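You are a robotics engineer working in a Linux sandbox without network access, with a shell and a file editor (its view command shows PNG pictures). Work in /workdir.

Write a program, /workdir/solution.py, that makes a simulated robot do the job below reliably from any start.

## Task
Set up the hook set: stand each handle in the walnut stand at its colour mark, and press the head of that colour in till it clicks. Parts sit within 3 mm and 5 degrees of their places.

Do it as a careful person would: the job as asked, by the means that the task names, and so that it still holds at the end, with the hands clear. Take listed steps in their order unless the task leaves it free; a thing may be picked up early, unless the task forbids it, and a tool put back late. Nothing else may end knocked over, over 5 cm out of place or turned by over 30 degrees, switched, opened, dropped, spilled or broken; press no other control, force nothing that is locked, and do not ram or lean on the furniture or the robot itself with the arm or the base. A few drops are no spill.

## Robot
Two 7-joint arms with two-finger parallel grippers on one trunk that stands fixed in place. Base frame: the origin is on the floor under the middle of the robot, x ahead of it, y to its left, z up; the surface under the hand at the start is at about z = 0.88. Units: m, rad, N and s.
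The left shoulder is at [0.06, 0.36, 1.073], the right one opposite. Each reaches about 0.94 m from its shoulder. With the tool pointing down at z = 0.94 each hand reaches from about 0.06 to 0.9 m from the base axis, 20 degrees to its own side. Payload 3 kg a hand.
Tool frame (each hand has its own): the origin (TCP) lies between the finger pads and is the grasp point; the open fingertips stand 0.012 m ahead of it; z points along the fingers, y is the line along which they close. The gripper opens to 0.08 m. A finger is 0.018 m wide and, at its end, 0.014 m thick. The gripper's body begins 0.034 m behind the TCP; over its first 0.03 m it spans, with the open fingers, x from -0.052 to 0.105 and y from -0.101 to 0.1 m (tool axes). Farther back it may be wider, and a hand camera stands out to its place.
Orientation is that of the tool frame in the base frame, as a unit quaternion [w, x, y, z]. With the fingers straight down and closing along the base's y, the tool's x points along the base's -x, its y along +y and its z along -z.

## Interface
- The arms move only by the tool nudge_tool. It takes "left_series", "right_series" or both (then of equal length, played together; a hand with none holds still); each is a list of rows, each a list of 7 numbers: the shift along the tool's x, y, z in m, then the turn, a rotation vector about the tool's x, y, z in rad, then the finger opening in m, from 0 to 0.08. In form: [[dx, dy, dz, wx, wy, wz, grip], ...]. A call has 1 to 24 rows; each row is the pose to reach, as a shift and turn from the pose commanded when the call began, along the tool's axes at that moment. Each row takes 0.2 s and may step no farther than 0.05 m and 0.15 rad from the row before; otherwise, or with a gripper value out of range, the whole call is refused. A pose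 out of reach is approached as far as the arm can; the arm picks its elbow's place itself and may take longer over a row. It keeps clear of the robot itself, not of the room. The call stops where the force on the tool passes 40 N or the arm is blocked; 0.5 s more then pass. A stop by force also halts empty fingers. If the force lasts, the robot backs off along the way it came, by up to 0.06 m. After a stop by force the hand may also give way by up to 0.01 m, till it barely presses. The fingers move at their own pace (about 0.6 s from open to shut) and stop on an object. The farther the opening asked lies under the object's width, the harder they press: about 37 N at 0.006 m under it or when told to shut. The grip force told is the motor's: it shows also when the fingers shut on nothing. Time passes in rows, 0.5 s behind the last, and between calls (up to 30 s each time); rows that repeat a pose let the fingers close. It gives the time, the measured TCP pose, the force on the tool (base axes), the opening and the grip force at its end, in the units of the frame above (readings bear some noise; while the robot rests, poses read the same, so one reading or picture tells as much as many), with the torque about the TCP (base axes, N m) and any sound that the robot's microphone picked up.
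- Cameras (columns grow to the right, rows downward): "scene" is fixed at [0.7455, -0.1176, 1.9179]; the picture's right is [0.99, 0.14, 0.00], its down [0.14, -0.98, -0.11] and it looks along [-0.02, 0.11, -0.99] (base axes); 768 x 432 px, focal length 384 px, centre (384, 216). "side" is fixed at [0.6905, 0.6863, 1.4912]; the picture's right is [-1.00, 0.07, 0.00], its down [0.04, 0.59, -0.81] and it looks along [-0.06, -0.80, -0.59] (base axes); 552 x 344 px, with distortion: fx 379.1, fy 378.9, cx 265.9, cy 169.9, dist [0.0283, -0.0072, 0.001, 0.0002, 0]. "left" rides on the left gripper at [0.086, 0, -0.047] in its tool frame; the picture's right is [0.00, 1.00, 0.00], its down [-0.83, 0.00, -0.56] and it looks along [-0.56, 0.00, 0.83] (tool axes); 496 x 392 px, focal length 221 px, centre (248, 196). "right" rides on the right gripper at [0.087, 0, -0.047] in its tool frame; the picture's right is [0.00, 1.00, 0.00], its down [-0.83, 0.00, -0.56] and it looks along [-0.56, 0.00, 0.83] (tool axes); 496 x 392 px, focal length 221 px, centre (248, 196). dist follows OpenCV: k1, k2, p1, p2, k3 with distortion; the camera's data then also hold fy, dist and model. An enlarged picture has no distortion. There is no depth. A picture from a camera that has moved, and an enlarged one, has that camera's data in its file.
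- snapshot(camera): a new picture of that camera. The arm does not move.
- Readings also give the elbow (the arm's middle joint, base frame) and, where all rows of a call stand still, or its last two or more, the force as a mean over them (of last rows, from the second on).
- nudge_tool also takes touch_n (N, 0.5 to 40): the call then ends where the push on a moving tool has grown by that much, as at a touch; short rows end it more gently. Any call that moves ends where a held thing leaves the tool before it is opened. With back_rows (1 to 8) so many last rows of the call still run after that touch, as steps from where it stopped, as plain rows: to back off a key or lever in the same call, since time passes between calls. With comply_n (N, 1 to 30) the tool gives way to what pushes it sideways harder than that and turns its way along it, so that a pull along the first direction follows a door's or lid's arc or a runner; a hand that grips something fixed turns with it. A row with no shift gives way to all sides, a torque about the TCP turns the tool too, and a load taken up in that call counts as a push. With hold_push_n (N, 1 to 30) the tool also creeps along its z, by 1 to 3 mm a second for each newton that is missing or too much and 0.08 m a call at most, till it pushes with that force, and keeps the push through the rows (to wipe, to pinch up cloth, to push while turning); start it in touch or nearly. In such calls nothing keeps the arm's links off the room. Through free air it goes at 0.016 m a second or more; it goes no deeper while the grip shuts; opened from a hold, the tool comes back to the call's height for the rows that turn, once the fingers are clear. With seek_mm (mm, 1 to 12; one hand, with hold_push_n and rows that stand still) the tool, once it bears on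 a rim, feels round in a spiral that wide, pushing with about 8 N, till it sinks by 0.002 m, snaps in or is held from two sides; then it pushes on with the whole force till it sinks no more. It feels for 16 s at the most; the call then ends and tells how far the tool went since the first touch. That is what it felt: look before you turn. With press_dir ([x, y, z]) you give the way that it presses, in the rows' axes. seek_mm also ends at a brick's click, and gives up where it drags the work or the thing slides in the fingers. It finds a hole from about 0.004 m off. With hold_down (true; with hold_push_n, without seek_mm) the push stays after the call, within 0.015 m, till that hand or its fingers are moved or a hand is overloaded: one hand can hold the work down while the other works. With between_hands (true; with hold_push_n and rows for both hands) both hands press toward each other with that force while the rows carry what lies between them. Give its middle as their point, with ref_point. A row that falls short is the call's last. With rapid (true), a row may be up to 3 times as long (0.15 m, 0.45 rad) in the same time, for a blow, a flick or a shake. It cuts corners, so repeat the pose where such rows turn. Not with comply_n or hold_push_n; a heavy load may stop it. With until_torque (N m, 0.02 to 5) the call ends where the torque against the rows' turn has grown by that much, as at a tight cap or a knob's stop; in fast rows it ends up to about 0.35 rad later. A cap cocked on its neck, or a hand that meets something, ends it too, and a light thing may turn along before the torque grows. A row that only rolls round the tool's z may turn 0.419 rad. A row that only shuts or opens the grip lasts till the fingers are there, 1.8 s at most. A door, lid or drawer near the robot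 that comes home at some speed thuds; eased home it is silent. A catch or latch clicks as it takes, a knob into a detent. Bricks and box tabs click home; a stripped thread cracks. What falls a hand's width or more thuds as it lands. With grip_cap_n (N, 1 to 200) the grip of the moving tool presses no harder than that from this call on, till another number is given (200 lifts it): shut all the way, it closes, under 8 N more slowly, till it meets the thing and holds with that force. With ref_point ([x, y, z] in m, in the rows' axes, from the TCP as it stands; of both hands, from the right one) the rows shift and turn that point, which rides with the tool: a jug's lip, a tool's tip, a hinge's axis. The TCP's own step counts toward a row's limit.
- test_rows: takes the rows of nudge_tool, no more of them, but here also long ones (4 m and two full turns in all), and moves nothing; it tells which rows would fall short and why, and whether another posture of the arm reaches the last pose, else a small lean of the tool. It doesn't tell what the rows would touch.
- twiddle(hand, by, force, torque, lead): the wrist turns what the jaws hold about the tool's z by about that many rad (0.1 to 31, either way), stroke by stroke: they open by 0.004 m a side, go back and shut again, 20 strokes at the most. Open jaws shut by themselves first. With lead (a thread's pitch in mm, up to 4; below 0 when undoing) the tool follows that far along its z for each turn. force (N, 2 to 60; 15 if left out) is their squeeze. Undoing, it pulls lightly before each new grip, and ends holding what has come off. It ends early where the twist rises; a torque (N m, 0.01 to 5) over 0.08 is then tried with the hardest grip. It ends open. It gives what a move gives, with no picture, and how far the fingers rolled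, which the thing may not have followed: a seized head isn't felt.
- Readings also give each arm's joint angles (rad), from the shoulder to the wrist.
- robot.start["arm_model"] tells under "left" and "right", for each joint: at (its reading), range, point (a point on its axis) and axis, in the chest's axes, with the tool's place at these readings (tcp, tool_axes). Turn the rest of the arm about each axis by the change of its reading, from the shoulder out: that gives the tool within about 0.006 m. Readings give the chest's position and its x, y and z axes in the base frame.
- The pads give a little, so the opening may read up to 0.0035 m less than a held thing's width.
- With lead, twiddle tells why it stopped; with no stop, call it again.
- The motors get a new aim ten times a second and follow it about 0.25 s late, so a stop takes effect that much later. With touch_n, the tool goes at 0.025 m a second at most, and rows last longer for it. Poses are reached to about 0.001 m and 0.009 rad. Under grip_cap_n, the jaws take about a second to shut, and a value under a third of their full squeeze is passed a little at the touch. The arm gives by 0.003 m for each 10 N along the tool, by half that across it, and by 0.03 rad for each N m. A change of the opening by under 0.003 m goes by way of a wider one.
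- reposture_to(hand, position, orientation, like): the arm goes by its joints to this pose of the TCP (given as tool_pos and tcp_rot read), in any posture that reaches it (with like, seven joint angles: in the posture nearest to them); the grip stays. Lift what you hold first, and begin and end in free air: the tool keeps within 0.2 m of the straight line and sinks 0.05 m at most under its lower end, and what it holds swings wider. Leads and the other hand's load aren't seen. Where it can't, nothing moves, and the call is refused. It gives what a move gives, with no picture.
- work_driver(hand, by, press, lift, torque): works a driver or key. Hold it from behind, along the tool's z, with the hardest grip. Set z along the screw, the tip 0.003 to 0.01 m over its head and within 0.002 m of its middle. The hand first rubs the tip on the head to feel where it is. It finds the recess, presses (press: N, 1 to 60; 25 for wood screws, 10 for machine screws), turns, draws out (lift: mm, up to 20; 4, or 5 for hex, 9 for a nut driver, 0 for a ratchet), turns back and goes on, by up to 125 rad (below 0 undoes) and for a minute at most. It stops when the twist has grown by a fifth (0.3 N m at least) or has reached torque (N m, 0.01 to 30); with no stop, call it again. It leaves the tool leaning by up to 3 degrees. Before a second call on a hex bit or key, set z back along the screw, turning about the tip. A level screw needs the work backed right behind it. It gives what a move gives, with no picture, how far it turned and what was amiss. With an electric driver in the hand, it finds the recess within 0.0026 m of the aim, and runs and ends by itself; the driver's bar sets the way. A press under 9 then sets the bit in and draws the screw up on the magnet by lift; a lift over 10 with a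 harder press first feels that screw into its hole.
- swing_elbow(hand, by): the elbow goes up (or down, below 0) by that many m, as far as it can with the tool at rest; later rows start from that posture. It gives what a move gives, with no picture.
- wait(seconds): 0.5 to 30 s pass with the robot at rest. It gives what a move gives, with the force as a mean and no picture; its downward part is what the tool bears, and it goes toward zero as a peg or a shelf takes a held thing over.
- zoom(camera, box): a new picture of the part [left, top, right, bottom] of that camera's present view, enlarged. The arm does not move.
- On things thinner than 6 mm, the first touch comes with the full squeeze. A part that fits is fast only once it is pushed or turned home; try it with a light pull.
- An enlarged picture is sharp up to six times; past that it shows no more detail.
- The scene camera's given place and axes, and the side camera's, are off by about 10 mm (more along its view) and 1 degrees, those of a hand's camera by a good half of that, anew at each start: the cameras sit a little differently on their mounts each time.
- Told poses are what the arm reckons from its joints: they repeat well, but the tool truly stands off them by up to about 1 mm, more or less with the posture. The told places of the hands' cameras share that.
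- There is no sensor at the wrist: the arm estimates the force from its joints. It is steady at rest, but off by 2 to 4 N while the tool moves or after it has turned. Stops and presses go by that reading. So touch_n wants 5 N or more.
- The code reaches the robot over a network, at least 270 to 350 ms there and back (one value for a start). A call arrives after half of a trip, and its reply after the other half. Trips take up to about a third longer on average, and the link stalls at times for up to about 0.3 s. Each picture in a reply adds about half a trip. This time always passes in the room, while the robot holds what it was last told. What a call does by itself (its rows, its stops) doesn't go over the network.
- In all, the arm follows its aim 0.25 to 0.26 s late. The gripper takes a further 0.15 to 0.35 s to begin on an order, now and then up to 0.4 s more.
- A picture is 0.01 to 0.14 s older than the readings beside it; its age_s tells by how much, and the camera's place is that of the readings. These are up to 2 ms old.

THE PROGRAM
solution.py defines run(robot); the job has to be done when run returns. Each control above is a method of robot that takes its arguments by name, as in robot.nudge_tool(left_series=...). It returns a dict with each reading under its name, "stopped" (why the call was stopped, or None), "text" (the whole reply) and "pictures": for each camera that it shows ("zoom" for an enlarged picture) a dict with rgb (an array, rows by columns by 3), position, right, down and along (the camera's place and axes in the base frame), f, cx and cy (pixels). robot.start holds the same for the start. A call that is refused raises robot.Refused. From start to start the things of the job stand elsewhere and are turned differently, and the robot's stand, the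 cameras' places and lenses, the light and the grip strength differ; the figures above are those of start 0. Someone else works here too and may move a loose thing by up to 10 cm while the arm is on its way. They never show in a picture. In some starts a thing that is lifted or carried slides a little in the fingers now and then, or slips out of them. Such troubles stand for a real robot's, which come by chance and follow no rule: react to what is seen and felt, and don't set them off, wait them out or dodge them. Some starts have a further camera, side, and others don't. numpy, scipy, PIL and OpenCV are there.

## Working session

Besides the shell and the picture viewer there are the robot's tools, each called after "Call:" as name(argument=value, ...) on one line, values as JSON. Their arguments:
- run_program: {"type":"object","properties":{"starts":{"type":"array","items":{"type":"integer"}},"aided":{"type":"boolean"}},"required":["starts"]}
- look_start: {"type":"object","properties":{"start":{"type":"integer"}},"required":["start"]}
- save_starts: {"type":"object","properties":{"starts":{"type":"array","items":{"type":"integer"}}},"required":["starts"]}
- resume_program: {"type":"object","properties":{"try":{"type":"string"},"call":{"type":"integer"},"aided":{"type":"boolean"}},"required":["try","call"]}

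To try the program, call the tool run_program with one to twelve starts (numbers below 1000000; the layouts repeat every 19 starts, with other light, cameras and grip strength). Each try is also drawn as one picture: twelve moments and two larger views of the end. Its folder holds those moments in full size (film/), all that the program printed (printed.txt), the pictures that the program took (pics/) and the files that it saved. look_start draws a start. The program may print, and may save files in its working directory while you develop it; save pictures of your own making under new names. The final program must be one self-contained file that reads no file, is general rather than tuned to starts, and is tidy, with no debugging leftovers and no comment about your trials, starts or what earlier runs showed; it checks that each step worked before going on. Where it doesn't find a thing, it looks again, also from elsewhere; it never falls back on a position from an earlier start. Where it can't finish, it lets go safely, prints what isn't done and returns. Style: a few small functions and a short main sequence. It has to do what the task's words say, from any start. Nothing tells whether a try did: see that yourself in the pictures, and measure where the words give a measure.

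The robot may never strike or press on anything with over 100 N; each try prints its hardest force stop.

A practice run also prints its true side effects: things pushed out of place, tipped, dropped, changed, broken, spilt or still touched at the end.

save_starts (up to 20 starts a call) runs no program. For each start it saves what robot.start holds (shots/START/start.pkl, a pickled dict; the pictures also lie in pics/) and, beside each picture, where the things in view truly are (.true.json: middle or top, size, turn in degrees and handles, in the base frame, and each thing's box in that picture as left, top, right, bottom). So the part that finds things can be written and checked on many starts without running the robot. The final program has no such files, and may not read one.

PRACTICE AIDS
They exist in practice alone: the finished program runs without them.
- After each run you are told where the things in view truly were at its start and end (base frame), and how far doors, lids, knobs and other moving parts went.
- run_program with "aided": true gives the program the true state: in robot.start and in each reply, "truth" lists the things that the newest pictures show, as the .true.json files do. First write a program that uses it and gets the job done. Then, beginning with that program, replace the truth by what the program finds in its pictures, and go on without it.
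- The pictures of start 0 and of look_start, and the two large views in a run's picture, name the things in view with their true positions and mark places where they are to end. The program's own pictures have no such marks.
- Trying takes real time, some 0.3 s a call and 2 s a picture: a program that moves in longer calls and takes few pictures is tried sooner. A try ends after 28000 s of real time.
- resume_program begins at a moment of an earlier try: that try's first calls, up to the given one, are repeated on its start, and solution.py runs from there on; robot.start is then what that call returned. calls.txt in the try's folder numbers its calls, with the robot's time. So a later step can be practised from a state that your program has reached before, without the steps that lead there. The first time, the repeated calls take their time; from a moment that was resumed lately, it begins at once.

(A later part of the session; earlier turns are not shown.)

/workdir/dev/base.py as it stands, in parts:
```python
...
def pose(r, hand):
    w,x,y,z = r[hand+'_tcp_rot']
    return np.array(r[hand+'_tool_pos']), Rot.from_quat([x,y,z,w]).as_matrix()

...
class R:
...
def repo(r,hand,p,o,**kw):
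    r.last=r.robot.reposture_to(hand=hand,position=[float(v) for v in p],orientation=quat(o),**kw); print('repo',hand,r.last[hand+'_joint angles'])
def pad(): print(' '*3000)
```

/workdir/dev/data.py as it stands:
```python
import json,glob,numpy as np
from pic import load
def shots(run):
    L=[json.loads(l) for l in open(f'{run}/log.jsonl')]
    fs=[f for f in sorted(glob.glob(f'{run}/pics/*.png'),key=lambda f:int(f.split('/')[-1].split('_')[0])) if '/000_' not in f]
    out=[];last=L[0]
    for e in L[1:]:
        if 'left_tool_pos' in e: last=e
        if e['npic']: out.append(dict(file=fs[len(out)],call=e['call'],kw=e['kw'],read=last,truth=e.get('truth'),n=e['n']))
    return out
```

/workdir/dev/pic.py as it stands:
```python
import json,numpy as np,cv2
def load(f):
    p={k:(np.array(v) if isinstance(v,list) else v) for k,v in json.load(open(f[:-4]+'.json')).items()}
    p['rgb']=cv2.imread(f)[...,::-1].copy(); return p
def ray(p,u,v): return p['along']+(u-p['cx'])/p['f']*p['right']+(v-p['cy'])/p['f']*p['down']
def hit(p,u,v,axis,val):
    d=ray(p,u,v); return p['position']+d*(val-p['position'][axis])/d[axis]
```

View /tmp/a.png

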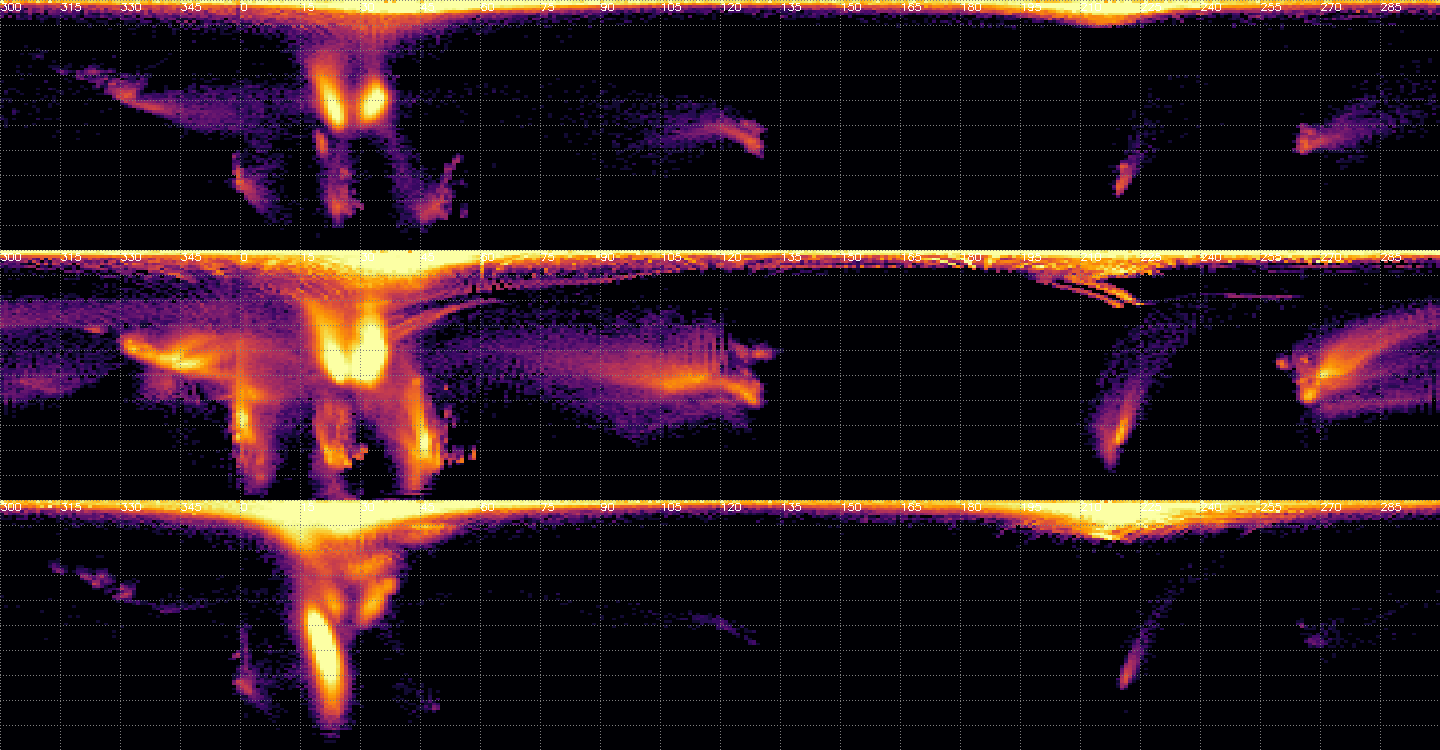

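```bash
cd /workdir && mkdir -p src && cat > src/10_vision.py <<'EOF'
"""Set up the hook set: seven handles into the walnut stand, then a head into each handle."""
from functools import cached_property
from itertools import combinations

import cv2
import numpy as np
from scipy.optimize import least_squares
from scipy.spatial.transform import Rotation

UP = np.array([0.0, 0.0, 1.0])
TABLE_Z = 0.88

# Colours in the order of the stand's marks: hue range, saturation range, typical tint.
COLOURS = {
    "red": ((350, 371), (0.53, 1.0), (1.00, 0.29, 0.28)),
    "orange": ((16, 32), (0.58, 1.0), (1.00, 0.52, 0.22)),
    "yellow": ((38, 62), (0.53, 1.0), (1.00, 0.82, 0.21)),
    "green": ((70, 150), (0.30, 1.0), (0.52, 1.00, 0.48)),
    "blue": ((200, 240), (0.35, 1.0), (0.30, 0.53, 1.00)),
    "purple": ((250, 305), (0.25, 1.0), (0.76, 0.50, 1.00)),
    "pink": ((318, 364), (0.25, 0.53), (1.00, 0.57, 0.71)),
}
BEECH = ((28, 40), (0.28, 0.55))

STAND_SIZE = np.array([0.33, 0.09])
STAND_TOP = TABLE_Z + 0.044
HOLES = {c: np.array([0.044 * (i - 3), 0.014]) for i, c in enumerate(COLOURS)}
HOLE_RADIUS = 0.0089
MARK_OFFSET = np.array([0.0, -0.0299])
MARK_SIZE = np.array([0.0352, 0.0176])
CORNERS = np.array([[-0.5, -0.5], [0.5, -0.5], [0.5, 0.5], [-0.5, 0.5]])
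PEG = 0.013


# ---------------------------------------------------------------- shapes

def unit(v):
    return v / np.linalg.norm(v)


def level(angle):
    """The horizontal direction at that angle from the base's x."""
    return np.array([np.cos(angle), np.sin(angle), 0.0])


def turn_onto(a, b):
    """The smallest rotation that takes the direction a to the direction b."""
    return Rotation.align_vectors([b], [a])[0].as_matrix()


def lathe(*profile):
    """Points of a body turned about z, from (height, radius) pairs."""
    a = np.linspace(0, 2 * np.pi, 40, endpoint=False)
    return np.vstack([np.c_[r * np.cos(a), r * np.sin(a), np.full(40, h)] for h, r in profile])


def on_stand(stand, points, z=STAND_TOP):
    """Base-frame places of points given in the plan of a stand at (x, y, yaw)."""
    axes = np.array([level(stand[2]), level(stand[2] + np.pi / 2)])
    return np.array([stand[0], stand[1], z]) + np.asarray(points) @ axes


def stand_shapes(stand, z=STAND_TOP):
    """The marks and holes of the stand, as (convex point cloud, colour) pairs."""
    rim = lathe((0, HOLE_RADIUS))[:, :2]
    marks = [(on_stand(stand, h + MARK_OFFSET + CORNERS * MARK_SIZE, z), c) for c, h in HOLES.items()]
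    return marks + [(on_stand(stand, h + rim, z - 0.001), "dark") for h in HOLES.values()]


class Part:
    """A handle or a head. Heights count along its axis from its foot."""

    def __init__(self, kind, colour):
        self.kind, self.colour = kind, colour
        if kind == "handle":
            self.length, self.width, self.grip_at = 0.092, 0.0146, 0.084
            self.stored_z, self.seated_z, self.mouth_z = TABLE_Z + 0.006, TABLE_Z + 0.012, STAND_TOP
            self.sections = [(0.035, 0.0085), (0.06, 0.0085), (0.08, 0.0073), (0.092, 0.0073)]
            self.bodies = [(lathe((0, 0.007), (0.0015, 0.0085), (0.059, 0.0085)), colour),
                           (lathe((0.08, 0.0073), (0.092, 0.0073)), colour),
                           (lathe((0.091, 0.0032)), "dark")]
        else:
            d = 0.004 + 0.001 * list(COLOURS).index(colour)
            self.length, self.width, self.grip_at = 0.085, d, 0.075
            self.stored_z, self.seated_z, self.mouth_z = TABLE_Z + 0.011, TABLE_Z + 0.091, TABLE_Z + 0.104
            self.sections = [(PEG, 0.0075), (0.022, 0.0075), (0.04, d / 2), (0.085 - 1.2 * d, d / 2)]
            self.bodies = [(lathe((PEG, 0.0075), (0.022, 0.0075), (0.029, d / 2 + 0.0005)), colour),
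                           (lathe((0.029, d / 2), (0.085 - 1.05 * d, d / 2), (0.085 - 0.4 * d, 0.38 * d),
                                  (0.085, 0.1 * d)), colour)]

    def __str__(self):
        return f"{self.colour} {self.kind}"

    def shapes(self, foot, axis=UP):
        turn = turn_onto(UP, axis)
        return [(foot + cloud @ turn.T, colour) for cloud, colour in self.bodies]


# ---------------------------------------------------------------- seeing

def white_of(rgb):
    """The colour cast of a camera, from the bright and pale part of its picture."""
    rgb = rgb.reshape(-1, 3).astype(np.float32)
    top = rgb.max(1)
    white = np.median(rgb[(rgb.min(1) > 0.7 * top) & (top >= np.percentile(top, 50)) & (top < 250)], 0)
    return white / white.mean()


def sample(image, uv):
    uv = np.clip(uv, -1e4, 1e4).astype(np.float32)
    return cv2.remap(image, uv[..., 0], uv[..., 1], cv2.INTER_LINEAR)


class View:
    """A picture and the place of its camera, corrected by how that sits on its mount."""

    def __init__(self, picture, white, mount):
        self.rgb = cv2.GaussianBlur(picture["rgb"].astype(np.float32) / white, (0, 0), 0.7)
        self.f, self.centre = picture["f"], np.array([picture["cx"], picture["cy"]]) - 0.5
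        axes = np.column_stack([picture["right"], picture["down"], picture["along"]])
        self.told = np.array(picture["position"]), Rotation.from_matrix(axes).as_matrix()
        self.remount(mount)

    def remount(self, mount):
        self.eye = self.told[0] + self.told[1] @ mount[:3]
        self.axes = self.told[1] @ Rotation.from_rotvec(mount[3:]).as_matrix()

    def project(self, points):
        p = (points - self.eye) @ self.axes
        return self.centre + self.f * p[..., :2] / np.maximum(p[..., 2:], 1e-3)

    def ground(self, uv, z):
        """Where the rays through these pixels meet the level z."""
        rays = (uv - self.centre) / self.f @ self.axes[:, :2].T + self.axes[:, 2]
        return self.eye + rays * (z - self.eye[2]) / np.minimum(rays[..., 2:], -1e-3)

    def shows(self, uv, margin=0):
        return np.all((uv >= margin) & (uv <= np.array(self.rgb.shape[1::-1]) - 1 - margin), -1)

    @cached_property
    def hsv(self):
        return cv2.cvtColor(self.rgb, cv2.COLOR_RGB2HSV)

    def mask(self, hues, saturations, *_):
        h, s, v = np.moveaxis(self.hsv, 2, 0)
        within = ((h - hues[0]) % 360 <= hues[1] - hues[0]) & (s >= saturations[0]) & (s <= saturations[1])
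        return (within & (v > 30)).astype(np.float32)


def outline(view, cloud, count=48):
    """Evenly spaced points on a convex cloud's outline, as weights of its points, and their normals."""
    uv = view.project(cloud)
    hull = cv2.convexHull(uv.astype(np.float32), returnPoints=False)[:, 0]
    after = np.roll(hull, -1)
    sides = uv[after] - uv[hull]
    lengths = np.linalg.norm(sides, axis=1) + 1e-9
    ends = np.cumsum(lengths)
    at = (np.arange(count) + 0.5) / count * ends[-1]
    i = np.searchsorted(ends, at)
    weights = np.zeros((count, len(cloud)))
    weights[np.arange(count), hull[i]] = (ends[i] - at) / lengths[i]
    weights[np.arange(count), after[i]] = 1 - (ends[i] - at) / lengths[i]
    return weights, sides[i, ::-1] * [1, -1] / lengths[i, None]


def find_edges(view, uv, normals, colour, reach):
    """Along each normal, where that colour ends within reach pixels, and whether it clearly does."""
    step = max(0.5, reach / 16)
    lag = int(np.ceil(1.5 / step))
    offsets = step * np.arange(-np.ceil(reach / step) - lag, np.ceil(reach / step) + lag + 1)
    rgb = sample(view.rgb, uv[:, None] + offsets[:, None] * normals[:, None])
    slope = np.linalg.norm(np.gradient(rgb, axis=1), axis=2)[:, lag:-lag] / step
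    if colour == "dark":
        value = rgb.max(2) + 5
        change = 0.8 - value[:, :-2 * lag] / value[:, 2 * lag:]
    else:
        unlike = np.linalg.norm((rgb + 2) / (rgb.max(2, keepdims=True) + 2) - COLOURS[colour][2], axis=2)
        change = (unlike[:, 2 * lag:] - unlike[:, :-2 * lag] - 0.06) * (unlike[:, :-2 * lag] < 0.45)
    score = (slope * np.clip(change, 0, 0.3))[:, 1:-1]
    score *= (slope[:, 1:-1] >= slope[:, :-2]) & (slope[:, 1:-1] > slope[:, 2:])
    rows, best = np.arange(len(uv)), score.argmax(1) + 1
    a, b, c = (slope[rows, best + k] for k in (-1, 0, 1))
    shift = offsets[best + lag] + step * (c - a) / np.maximum(2 * (2 * b - a - c), 1e-6)
    return uv + shift[:, None] * normals, (score.max(1) > 0.15) & view.shows(uv, offsets[-1])


def fit(scene, guess, spread, reaches):
    """Fit the numbers of a model to the edges in pictures.

    scene(x) lists (view, convex cloud, colour). Edges are sought within each of the reaches (m) in
    turn, and spread tells how far each number may be from its guess. Gives the numbers and, for each
    shape, the share of its outline that was found.
    """
    x = guess = np.array(guess, float)
    for reach in reaches:
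        matches = []
        for view, cloud, colour in scene(x):
            weights, normals = outline(view, cloud)
            pixels = np.clip(reach * view.f / np.linalg.norm(cloud[0] - view.eye), 1.5, 60)
            edges, clear = find_edges(view, view.project(weights @ cloud), normals, colour, pixels)
            matches.append((weights[clear], edges[clear], normals[clear] / (0.25 * pixels)))

        def misses(y):
            return [np.sum((view.project(weights @ cloud) - edges) * normals, 1)
                    for (view, cloud, _), (weights, edges, normals) in zip(scene(y), matches)]

        x = least_squares(lambda y: np.concatenate(misses(y) + [(y - guess) / spread / 3]), x,
                          loss="cauchy", x_scale=spread, max_nfev=15).x
    return x, np.array([np.sum(abs(m) < 2) / 48 for m in misses(x)])


def find_stand(view):
    """The stand's (x, y, yaw) from its colour marks and holes, or None."""
    marks, masks = [], {c: view.mask(*COLOURS[c]) for c in COLOURS}
    for colour, mask in masks.items():
        _, _, stats, middles = cv2.connectedComponentsWithStats(mask.astype(np.uint8))
        places = view.ground(middles[1:], STAND_TOP)
        areas = stats[1:, 4] * ((places - view.eye) @ view.axes[:, 2] / view.f) ** 2 / MARK_SIZE.prod()
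        marks += [(HOLES[colour] + MARK_OFFSET, p) for p in places[(areas > 0.3) & (areas < 1.6)]]
    guesses = []
    for (a, p), (b, q) in combinations(marks, 2):
        if b[0] > a[0] and abs(np.linalg.norm(q - p) - (b[0] - a[0])) < 0.012:
            yaw = np.arctan2(q[1] - p[1], q[0] - p[0])
            guesses.append([*((p + q) / 2 - on_stand([0, 0, yaw], (a + b) / 2))[:2], yaw])
    spots = MARK_OFFSET + np.vstack([CORNERS * 0.7, CORNERS * 0.3]) * MARK_SIZE

    def marks_seen(stand):
        return sum(sample(masks[c], view.project(on_stand(stand, h + spots))[None]).mean() for c, h in HOLES.items())

    guess = max(guesses, key=marks_seen, default=None)
    if guess is None or marks_seen(guess) < 2.2:
        return None
    stand, found = fit(lambda x: [(view, *s) for s in stand_shapes(x)], guess, [0.01, 0.01, 0.1], (0.005, 0.002, 0.001))
    return stand if found.sum() > 2.0 else None


def spot_upright(view, part, z, around, span, allowed=None):
    """The likeliest foot of the part standing at height z within span of a place, or None."""
    cell = 0.002
    xs, ys = (np.arange(-s, s, cell) + c for c, s in zip(around, np.broadcast_to(span, 2)))
    feet = np.stack(np.meshgrid(xs, ys, [z], indexing="ij"), -1)[:, :, 0]
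    distance = cell * np.hypot(*np.mgrid[-8:9, -8:9])
    mask, score = view.mask(*COLOURS[part.colour]), 0
    for height, radius in part.sections:
        disc, ring = distance < radius - 0.0005, abs(distance - radius - 0.004) < 0.002
        kernel = disc / disc.sum() - 0.8 * ring / ring.sum()
        score = score + cv2.filter2D(sample(mask, view.project(feet + height * UP)), -1, kernel) / len(part.sections)
    if allowed:
        score = score * allowed(feet)
    best = np.unravel_index(score.argmax(), score.shape)
    DBG['spot'] = score[best]  # dev
    return feet[best] if score[best] > 0.3 else None


def find_upright(view, part, z, around, span, allowed=None):
    """The foot of the part standing at height z within span of a place, by its outline, or None."""
    guess = spot_upright(view, part, z, around, span, allowed)
    if guess is None:
        return None
    xy, found = fit(lambda x: [(view, *s) for s in part.shapes(np.append(x, z))], guess[:2], [0.005, 0.005],
                    (0.003, 0.0015, 0.001))
    DBG['found'] = found  # dev
    return np.append(xy, z) if found[:2].mean() > 0.25 else None
DBG = {}  # dev
EOF
cat > dev/t_cal.py <<'EOF'
import sys,time; sys.path.insert(0,'/workdir/dev')
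exec(open('/workdir/src/10_vision.py').read())
from data import *; from base import pose
np.set_printoptions(precision=2,suppress=True,linewidth=200)
def pads(p,R,gap):
    return [(p+np.array([[x,s*(gap/2+y),z] for x in(-.0087,.0087) for y in (0,.0085) for z in (-.006,.012)])@R.T,'dark') for s in (-1,1)]
def draw(view,shapes,k=2):
    im=cv2.resize(np.clip(view.rgb[...,::-1],0,255).astype(np.uint8),None,fx=k,fy=k,interpolation=cv2.INTER_CUBIC)
    for c,col in shapes:
        w,n=outline(view,c)
        for u in view.project(w@c): cv2.circle(im,tuple(np.round(((u+.5)*k-.5)*16).astype(int)),12,(255,255,0),-1,cv2.LINE_AA,4)
    return im
if __name__=='__main__':
  M={};ims=[]
  for run in sorted(glob.glob('runs/008*')):
    S=shots(run)
    for h in ('left','right'):
        s=[e for e in S if e['kw']['camera']==h]; white=white_of(load(s[0]['file'])['rgb'])
        V=[View(load(e['file']),white,np.zeros(6)) for e in s[:6]]
        t=time.time(); st=[find_stand(v) for v in V]; t1=time.time()-t
        T=[a for a in s[0]['truth'] if 'stand' in a['name']][0]
        def scene(x,V=V):
            for v in V: v.remount(x[:6])
            sh=stand_shapes(x[6:9],x[9]); return [(v,*a) for v in V for a in sh]
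        t=time.time(); x,f=fit(scene,[0]*6+list(st[1])+[STAND_TOP],[.005]*3+[.01]*3+[.02,.02,.1,.003],(.01,.005,.002,.001))
        print(run,h,T['centre'],T['yaw'],'mount',x[:6]*1000,'stand',x[[6,7,9]]*1000,np.degrees(x[8]).round(2),f.reshape(6,2,7).mean(2).ravel(),'%.1f %.1f'%(t1,time.time()-t))
        scene(x); print('   per view',np.array([(find_stand(v)-x[6:9])*1000 for v in V]).ravel())
        M[run,h]=(x[:6],white)
        e=s[3]; ims.append(draw(V[3],pads(*pose(e['read'],h),e['read'][h+'_finger_gap']),3)[750:1050,200:1300])
  import pickle; pickle.dump(M,open('/tmp/M.pkl','wb'))
  cv2.imwrite('/tmp/a.png',np.vstack([np.hstack([np.hstack([i[:,:330],i[:,-330:]]) for i in ims[j:j+2]]) for j in (0,2,4)]))
EOF
python3 dev/t_cal.py
```

```text
runs/008_start12 left [0.778, 0.03, 0.902] 9.0 mount [ 1.65  6.28 -0.14  1.1  -2.63  7.42] stand [777.7   28.5  925.26] 9.44 [0.83 0.97 0.95 1.   0.96 0.98 0.97 0.81 0.98 0.99 0.77 0.85] 0.4 0.5
   per view [ 0.34 -0.84 -0.2   0.21  0.12  0.19  0.04 -0.34  0.46  0.33  0.79 -0.17  0.39  0.13 -0.66 -0.32 -0.37 -0.11]
runs/008_start12 right [0.778, 0.03, 0.902] 9.0 mount [  3.37   0.87   0.54  12.12   9.72 -14.44] stand [776.36  29.26 924.27] 9.48 [0.95 0.92 0.99 0.99 0.99 0.95 0.97 1.   0.99 1.   0.75 0.74] 0.5 0.5
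   per view [ 0.14  0.29  0.14 -0.07  0.04 -0.07  0.04  0.16 -0.66  0.13 -0.07  0.85  0.09 -0.14 -1.27 -0.14  0.09  0.1 ]
runs/008_start13 left [0.803, 0.081, 0.902] 48.0 mount [-2.66  7.69 11.15  1.27  0.16 -1.12] stand [802.81  81.06 924.41] 47.58 [0.67 0.68 0.9  0.76 0.89 0.84 0.74 0.59 0.79 0.83 0.83 0.92] 0.6 0.5
   per view [ 0.04 -0.26 -1.44 -0.22 -0.09 -0.16 -0.02 -0.21  0.96  0.13  0.37 -0.79  0.57  0.52 -0.08  0.14 -0.02  0.78]
runs/008_start13 right [0.803, 0.081, 0.902] 48.0 mount [-3.33  5.4   9.39 -9.2   8.68 -6.67] stand [803.06  81.49 924.  ] 47.64 [0.91 0.89 0.87 0.9  0.76 0.67 0.98 0.98 0.89 0.92 0.56 0.64] 0.5 0.5
   per view [ 0.05  0.14 -0.36 -0.11 -0.   -0.12  0.09  0.13 -0.12  0.1   0.15  0.35  0.12 -0.28 -1.8  -0.01 -0.24 -1.17]
runs/008_start5 left [0.8, 0.05, 0.902] 141.0 mount [-5.27 -2.74  3.41 -3.02  1.65  2.26] stand [799.41  49.98 924.05] 140.85 [0.92 0.99 0.78 1.   0.98 0.99 0.76 0.74 0.89 0.85 0.78 0.85] 0.5 0.4
   per view [ 0.17  0.01  0.64  0.07 -0.02  0.12 -0.01 -0.14  1.2  -0.1   0.01 -1.13  0.12  0.4   0.63 -0.02 -0.11 -0.39]
runs/008_start5 right [0.8, 0.05, 0.902] 141.0 mount [-9.21  1.22 15.73 -0.64 -5.78  2.84] stand [800.26  49.84 924.51] 140.77 [0.96 0.99 0.98 0.99 0.98 0.94 0.93 0.96 0.96 0.97 0.68 0.85] 0.5 0.5
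   per view [ 0.2   0.39 -1.29 -0.08  0.11 -0.35  0.11  0.35  0.21  0.2  -0.06  0.28  0.33 -0.16 -0.27 -0.01  0.23 -0.55]
```

View /tmp/a.png

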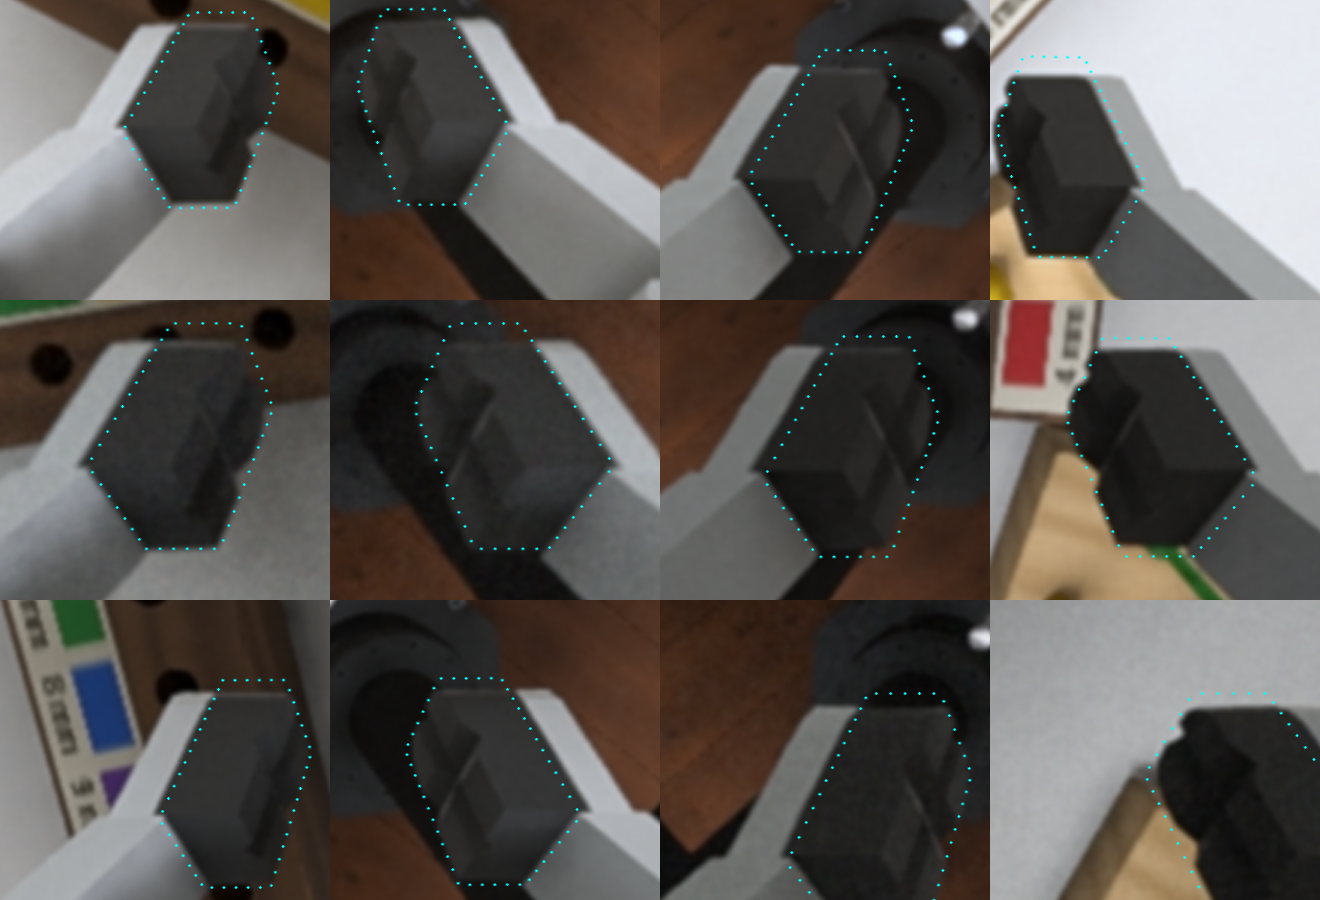

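```bash
cd /workdir && ls && ls dev src runs && cat src/10_vision.py
```

```text
dev
pics
runs
shots
solution.py
src
start0
dev:
base.py
data.py
lay.py
log.py
mont.py
pic.py
t_cal.py

runs:
002_start0
003_start0
004_start0
005_start0
006_start0
007_start0
008_start12
008_start13
008_start5
009_start0

src:
10_vision.py
"""Set up the hook set: seven handles into the walnut stand, then a head into each handle."""
from functools import cached_property
from itertools import combinations

import cv2
import numpy as np
from scipy.optimize import least_squares
from scipy.spatial.transform import Rotation

UP = np.array([0.0, 0.0, 1.0])
TABLE_Z = 0.88

# Colours in the order of the stand's marks: hue range, saturation range, typical tint.
COLOURS = {
    "red": ((350, 371), (0.53, 1.0), (1.00, 0.29, 0.28)),
    "orange": ((16, 32), (0.58, 1.0), (1.00, 0.52, 0.22)),
    "yellow": ((38, 62), (0.53, 1.0), (1.00, 0.82, 0.21)),
    "green": ((70, 150), (0.30, 1.0), (0.52, 1.00, 0.48)),
    "blue": ((200, 240), (0.35, 1.0), (0.30, 0.53, 1.00)),
    "purple": ((250, 305), (0.25, 1.0), (0.76, 0.50, 1.00)),
    "pink": ((318, 364), (0.25, 0.53), (1.00, 0.57, 0.71)),
}
BEECH = ((28, 40), (0.28, 0.55))

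STAND_SIZE = np.array([0.33, 0.09])
STAND_TOP = TABLE_Z + 0.044
HOLES = {c: np.array([0.044 * (i - 3), 0.014]) for i, c in enumerate(COLOURS)}
HOLE_RADIUS = 0.0089
MARK_OFFSET = np.array([0.0, -0.0299])
MARK_SIZE = np.array([0.0352, 0.0176])
CORNERS = np.array([[-0.5, -0.5], [0.5, -0.5], [0.5, 0.5], [-0.5, 0.5]])
PEG = 0.013


# ---------------------------------------------------------------- shapes

def unit(v):
    return v / np.linalg.norm(v)


def level(angle):
    """The horizontal direction at that angle from the base's x."""
    return np.array([np.cos(angle), np.sin(angle), 0.0])


def turn_onto(a, b):
    """The smallest rotation that takes the direction a to the direction b."""
    return Rotation.align_vectors([b], [a])[0].as_matrix()


def lathe(*profile):
    """Points of a body turned about z, from (height, radius) pairs."""
    a = np.linspace(0, 2 * np.pi, 40, endpoint=False)
    return np.vstack([np.c_[r * np.cos(a), r * np.sin(a), np.full(40, h)] for h, r in profile])


def on_stand(stand, points, z=STAND_TOP):
    """Base-frame places of points given in the plan of a stand at (x, y, yaw)."""
    axes = np.array([level(stand[2]), level(stand[2] + np.pi / 2)])
    return np.array([stand[0], stand[1], z]) + np.asarray(points) @ axes


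def stand_shapes(stand, z=STAND_TOP):
    """The marks and holes of the stand, as (convex point cloud, colour) pairs."""
    rim = lathe((0, HOLE_RADIUS))[:, :2]
    marks = [(on_stand(stand, h + MARK_OFFSET + CORNERS * MARK_SIZE, z), c) for c, h in HOLES.items()]
    return marks + [(on_stand(stand, h + rim, z - 0.001), "dark") for h in HOLES.values()]


class Part:
    """A handle or a head. Heights count along its axis from its foot."""

    def __init__(self, kind, colour):
        self.kind, self.colour = kind, colour
        if kind == "handle":
            self.length, self.width, self.grip_at = 0.092, 0.0146, 0.084
            self.stored_z, self.seated_z, self.mouth_z = TABLE_Z + 0.006, TABLE_Z + 0.012, STAND_TOP
            self.sections = [(0.035, 0.0085), (0.06, 0.0085), (0.08, 0.0073), (0.092, 0.0073)]
            self.bodies = [(lathe((0, 0.007), (0.0015, 0.0085), (0.059, 0.0085)), colour),
                           (lathe((0.08, 0.0073), (0.092, 0.0073)), colour),
                           (lathe((0.091, 0.0032)), "dark")]
        else:
            d = 0.004 + 0.001 * list(COLOURS).index(colour)
            self.length, self.width, self.grip_at = 0.085, d, 0.075
            self.stored_z, self.seated_z, self.mouth_z = TABLE_Z + 0.011, TABLE_Z + 0.091, TABLE_Z + 0.104
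            self.sections = [(PEG, 0.0075), (0.022, 0.0075), (0.04, d / 2), (0.085 - 1.2 * d, d / 2)]
            self.bodies = [(lathe((PEG, 0.0075), (0.022, 0.0075), (0.029, d / 2 + 0.0005)), colour),
                           (lathe((0.029, d / 2), (0.085 - 1.05 * d, d / 2), (0.085 - 0.4 * d, 0.38 * d),
                                  (0.085, 0.1 * d)), colour)]

    def __str__(self):
        return f"{self.colour} {self.kind}"

    def shapes(self, foot, axis=UP):
        turn = turn_onto(UP, axis)
        return [(foot + cloud @ turn.T, colour) for cloud, colour in self.bodies]


# ---------------------------------------------------------------- seeing

def white_of(rgb):
    """The colour cast of a camera, from the bright and pale part of its picture."""
    rgb = rgb.reshape(-1, 3).astype(np.float32)
    top = rgb.max(1)
    white = np.median(rgb[(rgb.min(1) > 0.7 * top) & (top >= np.percentile(top, 50)) & (top < 250)], 0)
    return white / white.mean()


def sample(image, uv):
    uv = np.clip(uv, -1e4, 1e4).astype(np.float32)
    return cv2.remap(image, uv[..., 0], uv[..., 1], cv2.INTER_LINEAR)


class View:
    """A picture and the place of its camera, corrected by how that sits on its mount."""

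    def __init__(self, picture, white, mount):
        self.rgb = cv2.GaussianBlur(picture["rgb"].astype(np.float32) / white, (0, 0), 0.7)
        self.f, self.centre = picture["f"], np.array([picture["cx"], picture["cy"]]) - 0.5
        axes = np.column_stack([picture["right"], picture["down"], picture["along"]])
        self.told = np.array(picture["position"]), Rotation.from_matrix(axes).as_matrix()
        self.remount(mount)

    def remount(self, mount):
        self.eye = self.told[0] + self.told[1] @ mount[:3]
        self.axes = self.told[1] @ Rotation.from_rotvec(mount[3:]).as_matrix()

    def project(self, points):
        p = (points - self.eye) @ self.axes
        return self.centre + self.f * p[..., :2] / np.maximum(p[..., 2:], 1e-3)

    def ground(self, uv, z):
        """Where the rays through these pixels meet the level z."""
        rays = (uv - self.centre) / self.f @ self.axes[:, :2].T + self.axes[:, 2]
        return self.eye + rays * (z - self.eye[2]) / np.minimum(rays[..., 2:], -1e-3)

    def shows(self, uv, margin=0):
        return np.all((uv >= margin) & (uv <= np.array(self.rgb.shape[1::-1]) - 1 - margin), -1)

    @cached_property
    def hsv(self):
        return cv2.cvtColor(self.rgb, cv2.COLOR_RGB2HSV)

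    def mask(self, hues, saturations, *_):
        h, s, v = np.moveaxis(self.hsv, 2, 0)
        within = ((h - hues[0]) % 360 <= hues[1] - hues[0]) & (s >= saturations[0]) & (s <= saturations[1])
        return (within & (v > 30)).astype(np.float32)


def outline(view, cloud, count=48):
    """Evenly spaced points on a convex cloud's outline, as weights of its points, and their normals."""
    uv = view.project(cloud)
    hull = cv2.convexHull(uv.astype(np.float32), returnPoints=False)[:, 0]
    after = np.roll(hull, -1)
    sides = uv[after] - uv[hull]
    lengths = np.linalg.norm(sides, axis=1) + 1e-9
    ends = np.cumsum(lengths)
    at = (np.arange(count) + 0.5) / count * ends[-1]
    i = np.searchsorted(ends, at)
    weights = np.zeros((count, len(cloud)))
    weights[np.arange(count), hull[i]] = (ends[i] - at) / lengths[i]
    weights[np.arange(count), after[i]] = 1 - (ends[i] - at) / lengths[i]
    return weights, sides[i, ::-1] * [1, -1] / lengths[i, None]


def find_edges(view, uv, normals, colour, reach):
    """Along each normal, where that colour ends within reach pixels, and whether it clearly does."""
    step = max(0.5, reach / 16)
    lag = int(np.ceil(1.5 / step))
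    offsets = step * np.arange(-np.ceil(reach / step) - lag, np.ceil(reach / step) + lag + 1)
    rgb = sample(view.rgb, uv[:, None] + offsets[:, None] * normals[:, None])
    slope = np.linalg.norm(np.gradient(rgb, axis=1), axis=2)[:, lag:-lag] / step
    if colour == "dark":
        value = rgb.max(2) + 5
        change = 0.8 - value[:, :-2 * lag] / value[:, 2 * lag:]
    else:
        unlike = np.linalg.norm((rgb + 2) / (rgb.max(2, keepdims=True) + 2) - COLOURS[colour][2], axis=2)
        change = (unlike[:, 2 * lag:] - unlike[:, :-2 * lag] - 0.06) * (unlike[:, :-2 * lag] < 0.45)
    score = (slope * np.clip(change, 0, 0.3))[:, 1:-1]
    score *= (slope[:, 1:-1] >= slope[:, :-2]) & (slope[:, 1:-1] > slope[:, 2:])
    rows, best = np.arange(len(uv)), score.argmax(1) + 1
    a, b, c = (slope[rows, best + k] for k in (-1, 0, 1))
    shift = offsets[best + lag] + step * (c - a) / np.maximum(2 * (2 * b - a - c), 1e-6)
    return uv + shift[:, None] * normals, (score.max(1) > 0.15) & view.shows(uv, offsets[-1])


def fit(scene, guess, spread, reaches):
    """Fit the numbers of a model to the edges in pictures.

    scene(x) lists (view, convex cloud, colour). Edges are sought within each of the reaches (m) in
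    turn, and spread tells how far each number may be from its guess. Gives the numbers and, for each
    shape, the share of its outline that was found.
    """
    x = guess = np.array(guess, float)
    for reach in reaches:
        matches = []
        for view, cloud, colour in scene(x):
            weights, normals = outline(view, cloud)
            pixels = np.clip(reach * view.f / np.linalg.norm(cloud[0] - view.eye), 1.5, 60)
            edges, clear = find_edges(view, view.project(weights @ cloud), normals, colour, pixels)
            matches.append((weights[clear], edges[clear], normals[clear] / (0.25 * pixels)))

        def misses(y):
            return [np.sum((view.project(weights @ cloud) - edges) * normals, 1)
                    for (view, cloud, _), (weights, edges, normals) in zip(scene(y), matches)]

        x = least_squares(lambda y: np.concatenate(misses(y) + [(y - guess) / spread / 3]), x,
                          loss="cauchy", x_scale=spread, max_nfev=15).x
    return x, np.array([np.sum(abs(m) < 2) / 48 for m in misses(x)])


def find_stand(view):
    """The stand's (x, y, yaw) from its colour marks and holes, or None."""
    marks, masks = [], {c: view.mask(*COLOURS[c]) for c in COLOURS}
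    for colour, mask in masks.items():
        _, _, stats, middles = cv2.connectedComponentsWithStats(mask.astype(np.uint8))
        places = view.ground(middles[1:], STAND_TOP)
        areas = stats[1:, 4] * ((places - view.eye) @ view.axes[:, 2] / view.f) ** 2 / MARK_SIZE.prod()
        marks += [(HOLES[colour] + MARK_OFFSET, p) for p in places[(areas > 0.3) & (areas < 1.6)]]
    guesses = []
    for (a, p), (b, q) in combinations(marks, 2):
        if b[0] > a[0] and abs(np.linalg.norm(q - p) - (b[0] - a[0])) < 0.012:
            yaw = np.arctan2(q[1] - p[1], q[0] - p[0])
            guesses.append([*((p + q) / 2 - on_stand([0, 0, yaw], (a + b) / 2))[:2], yaw])
    spots = MARK_OFFSET + np.vstack([CORNERS * 0.7, CORNERS * 0.3]) * MARK_SIZE

    def marks_seen(stand):
        return sum(sample(masks[c], view.project(on_stand(stand, h + spots))[None]).mean() for c, h in HOLES.items())

    guess = max(guesses, key=marks_seen, default=None)
    if guess is None or marks_seen(guess) < 2.2:
        return None
    stand, found = fit(lambda x: [(view, *s) for s in stand_shapes(x)], guess, [0.01, 0.01, 0.1], (0.005, 0.002, 0.001))
    return stand if found.sum() > 2.0 else None


def spot_upright(view, part, z, around, span, allowed=None):
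    """The likeliest foot of the part standing at height z within span of a place, or None."""
    cell = 0.002
    xs, ys = (np.arange(-s, s, cell) + c for c, s in zip(around, np.broadcast_to(span, 2)))
    feet = np.stack(np.meshgrid(xs, ys, [z], indexing="ij"), -1)[:, :, 0]
    distance = cell * np.hypot(*np.mgrid[-8:9, -8:9])
    mask, score = view.mask(*COLOURS[part.colour]), 0
    for height, radius in part.sections:
        disc, ring = distance < radius - 0.0005, abs(distance - radius - 0.004) < 0.002
        kernel = disc / disc.sum() - 0.8 * ring / ring.sum()
        score = score + cv2.filter2D(sample(mask, view.project(feet + height * UP)), -1, kernel) / len(part.sections)
    if allowed:
        score = score * allowed(feet)
    best = np.unravel_index(score.argmax(), score.shape)
    DBG['spot'] = score[best]  # dev
    return feet[best] if score[best] > 0.3 else None


def find_upright(view, part, z, around, span, allowed=None):
    """The foot of the part standing at height z within span of a place, by its outline, or None."""
    guess = spot_upright(view, part, z, around, span, allowed)
    if guess is None:
        return None
    xy, found = fit(lambda x: [(view, *s) for s in part.shapes(np.append(x, z))], guess[:2], [0.005, 0.005],
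                    (0.003, 0.0015, 0.001))
    DBG['found'] = found  # dev
    return np.append(xy, z) if found[:2].mean() > 0.25 else None
DBG = {}  # dev
```

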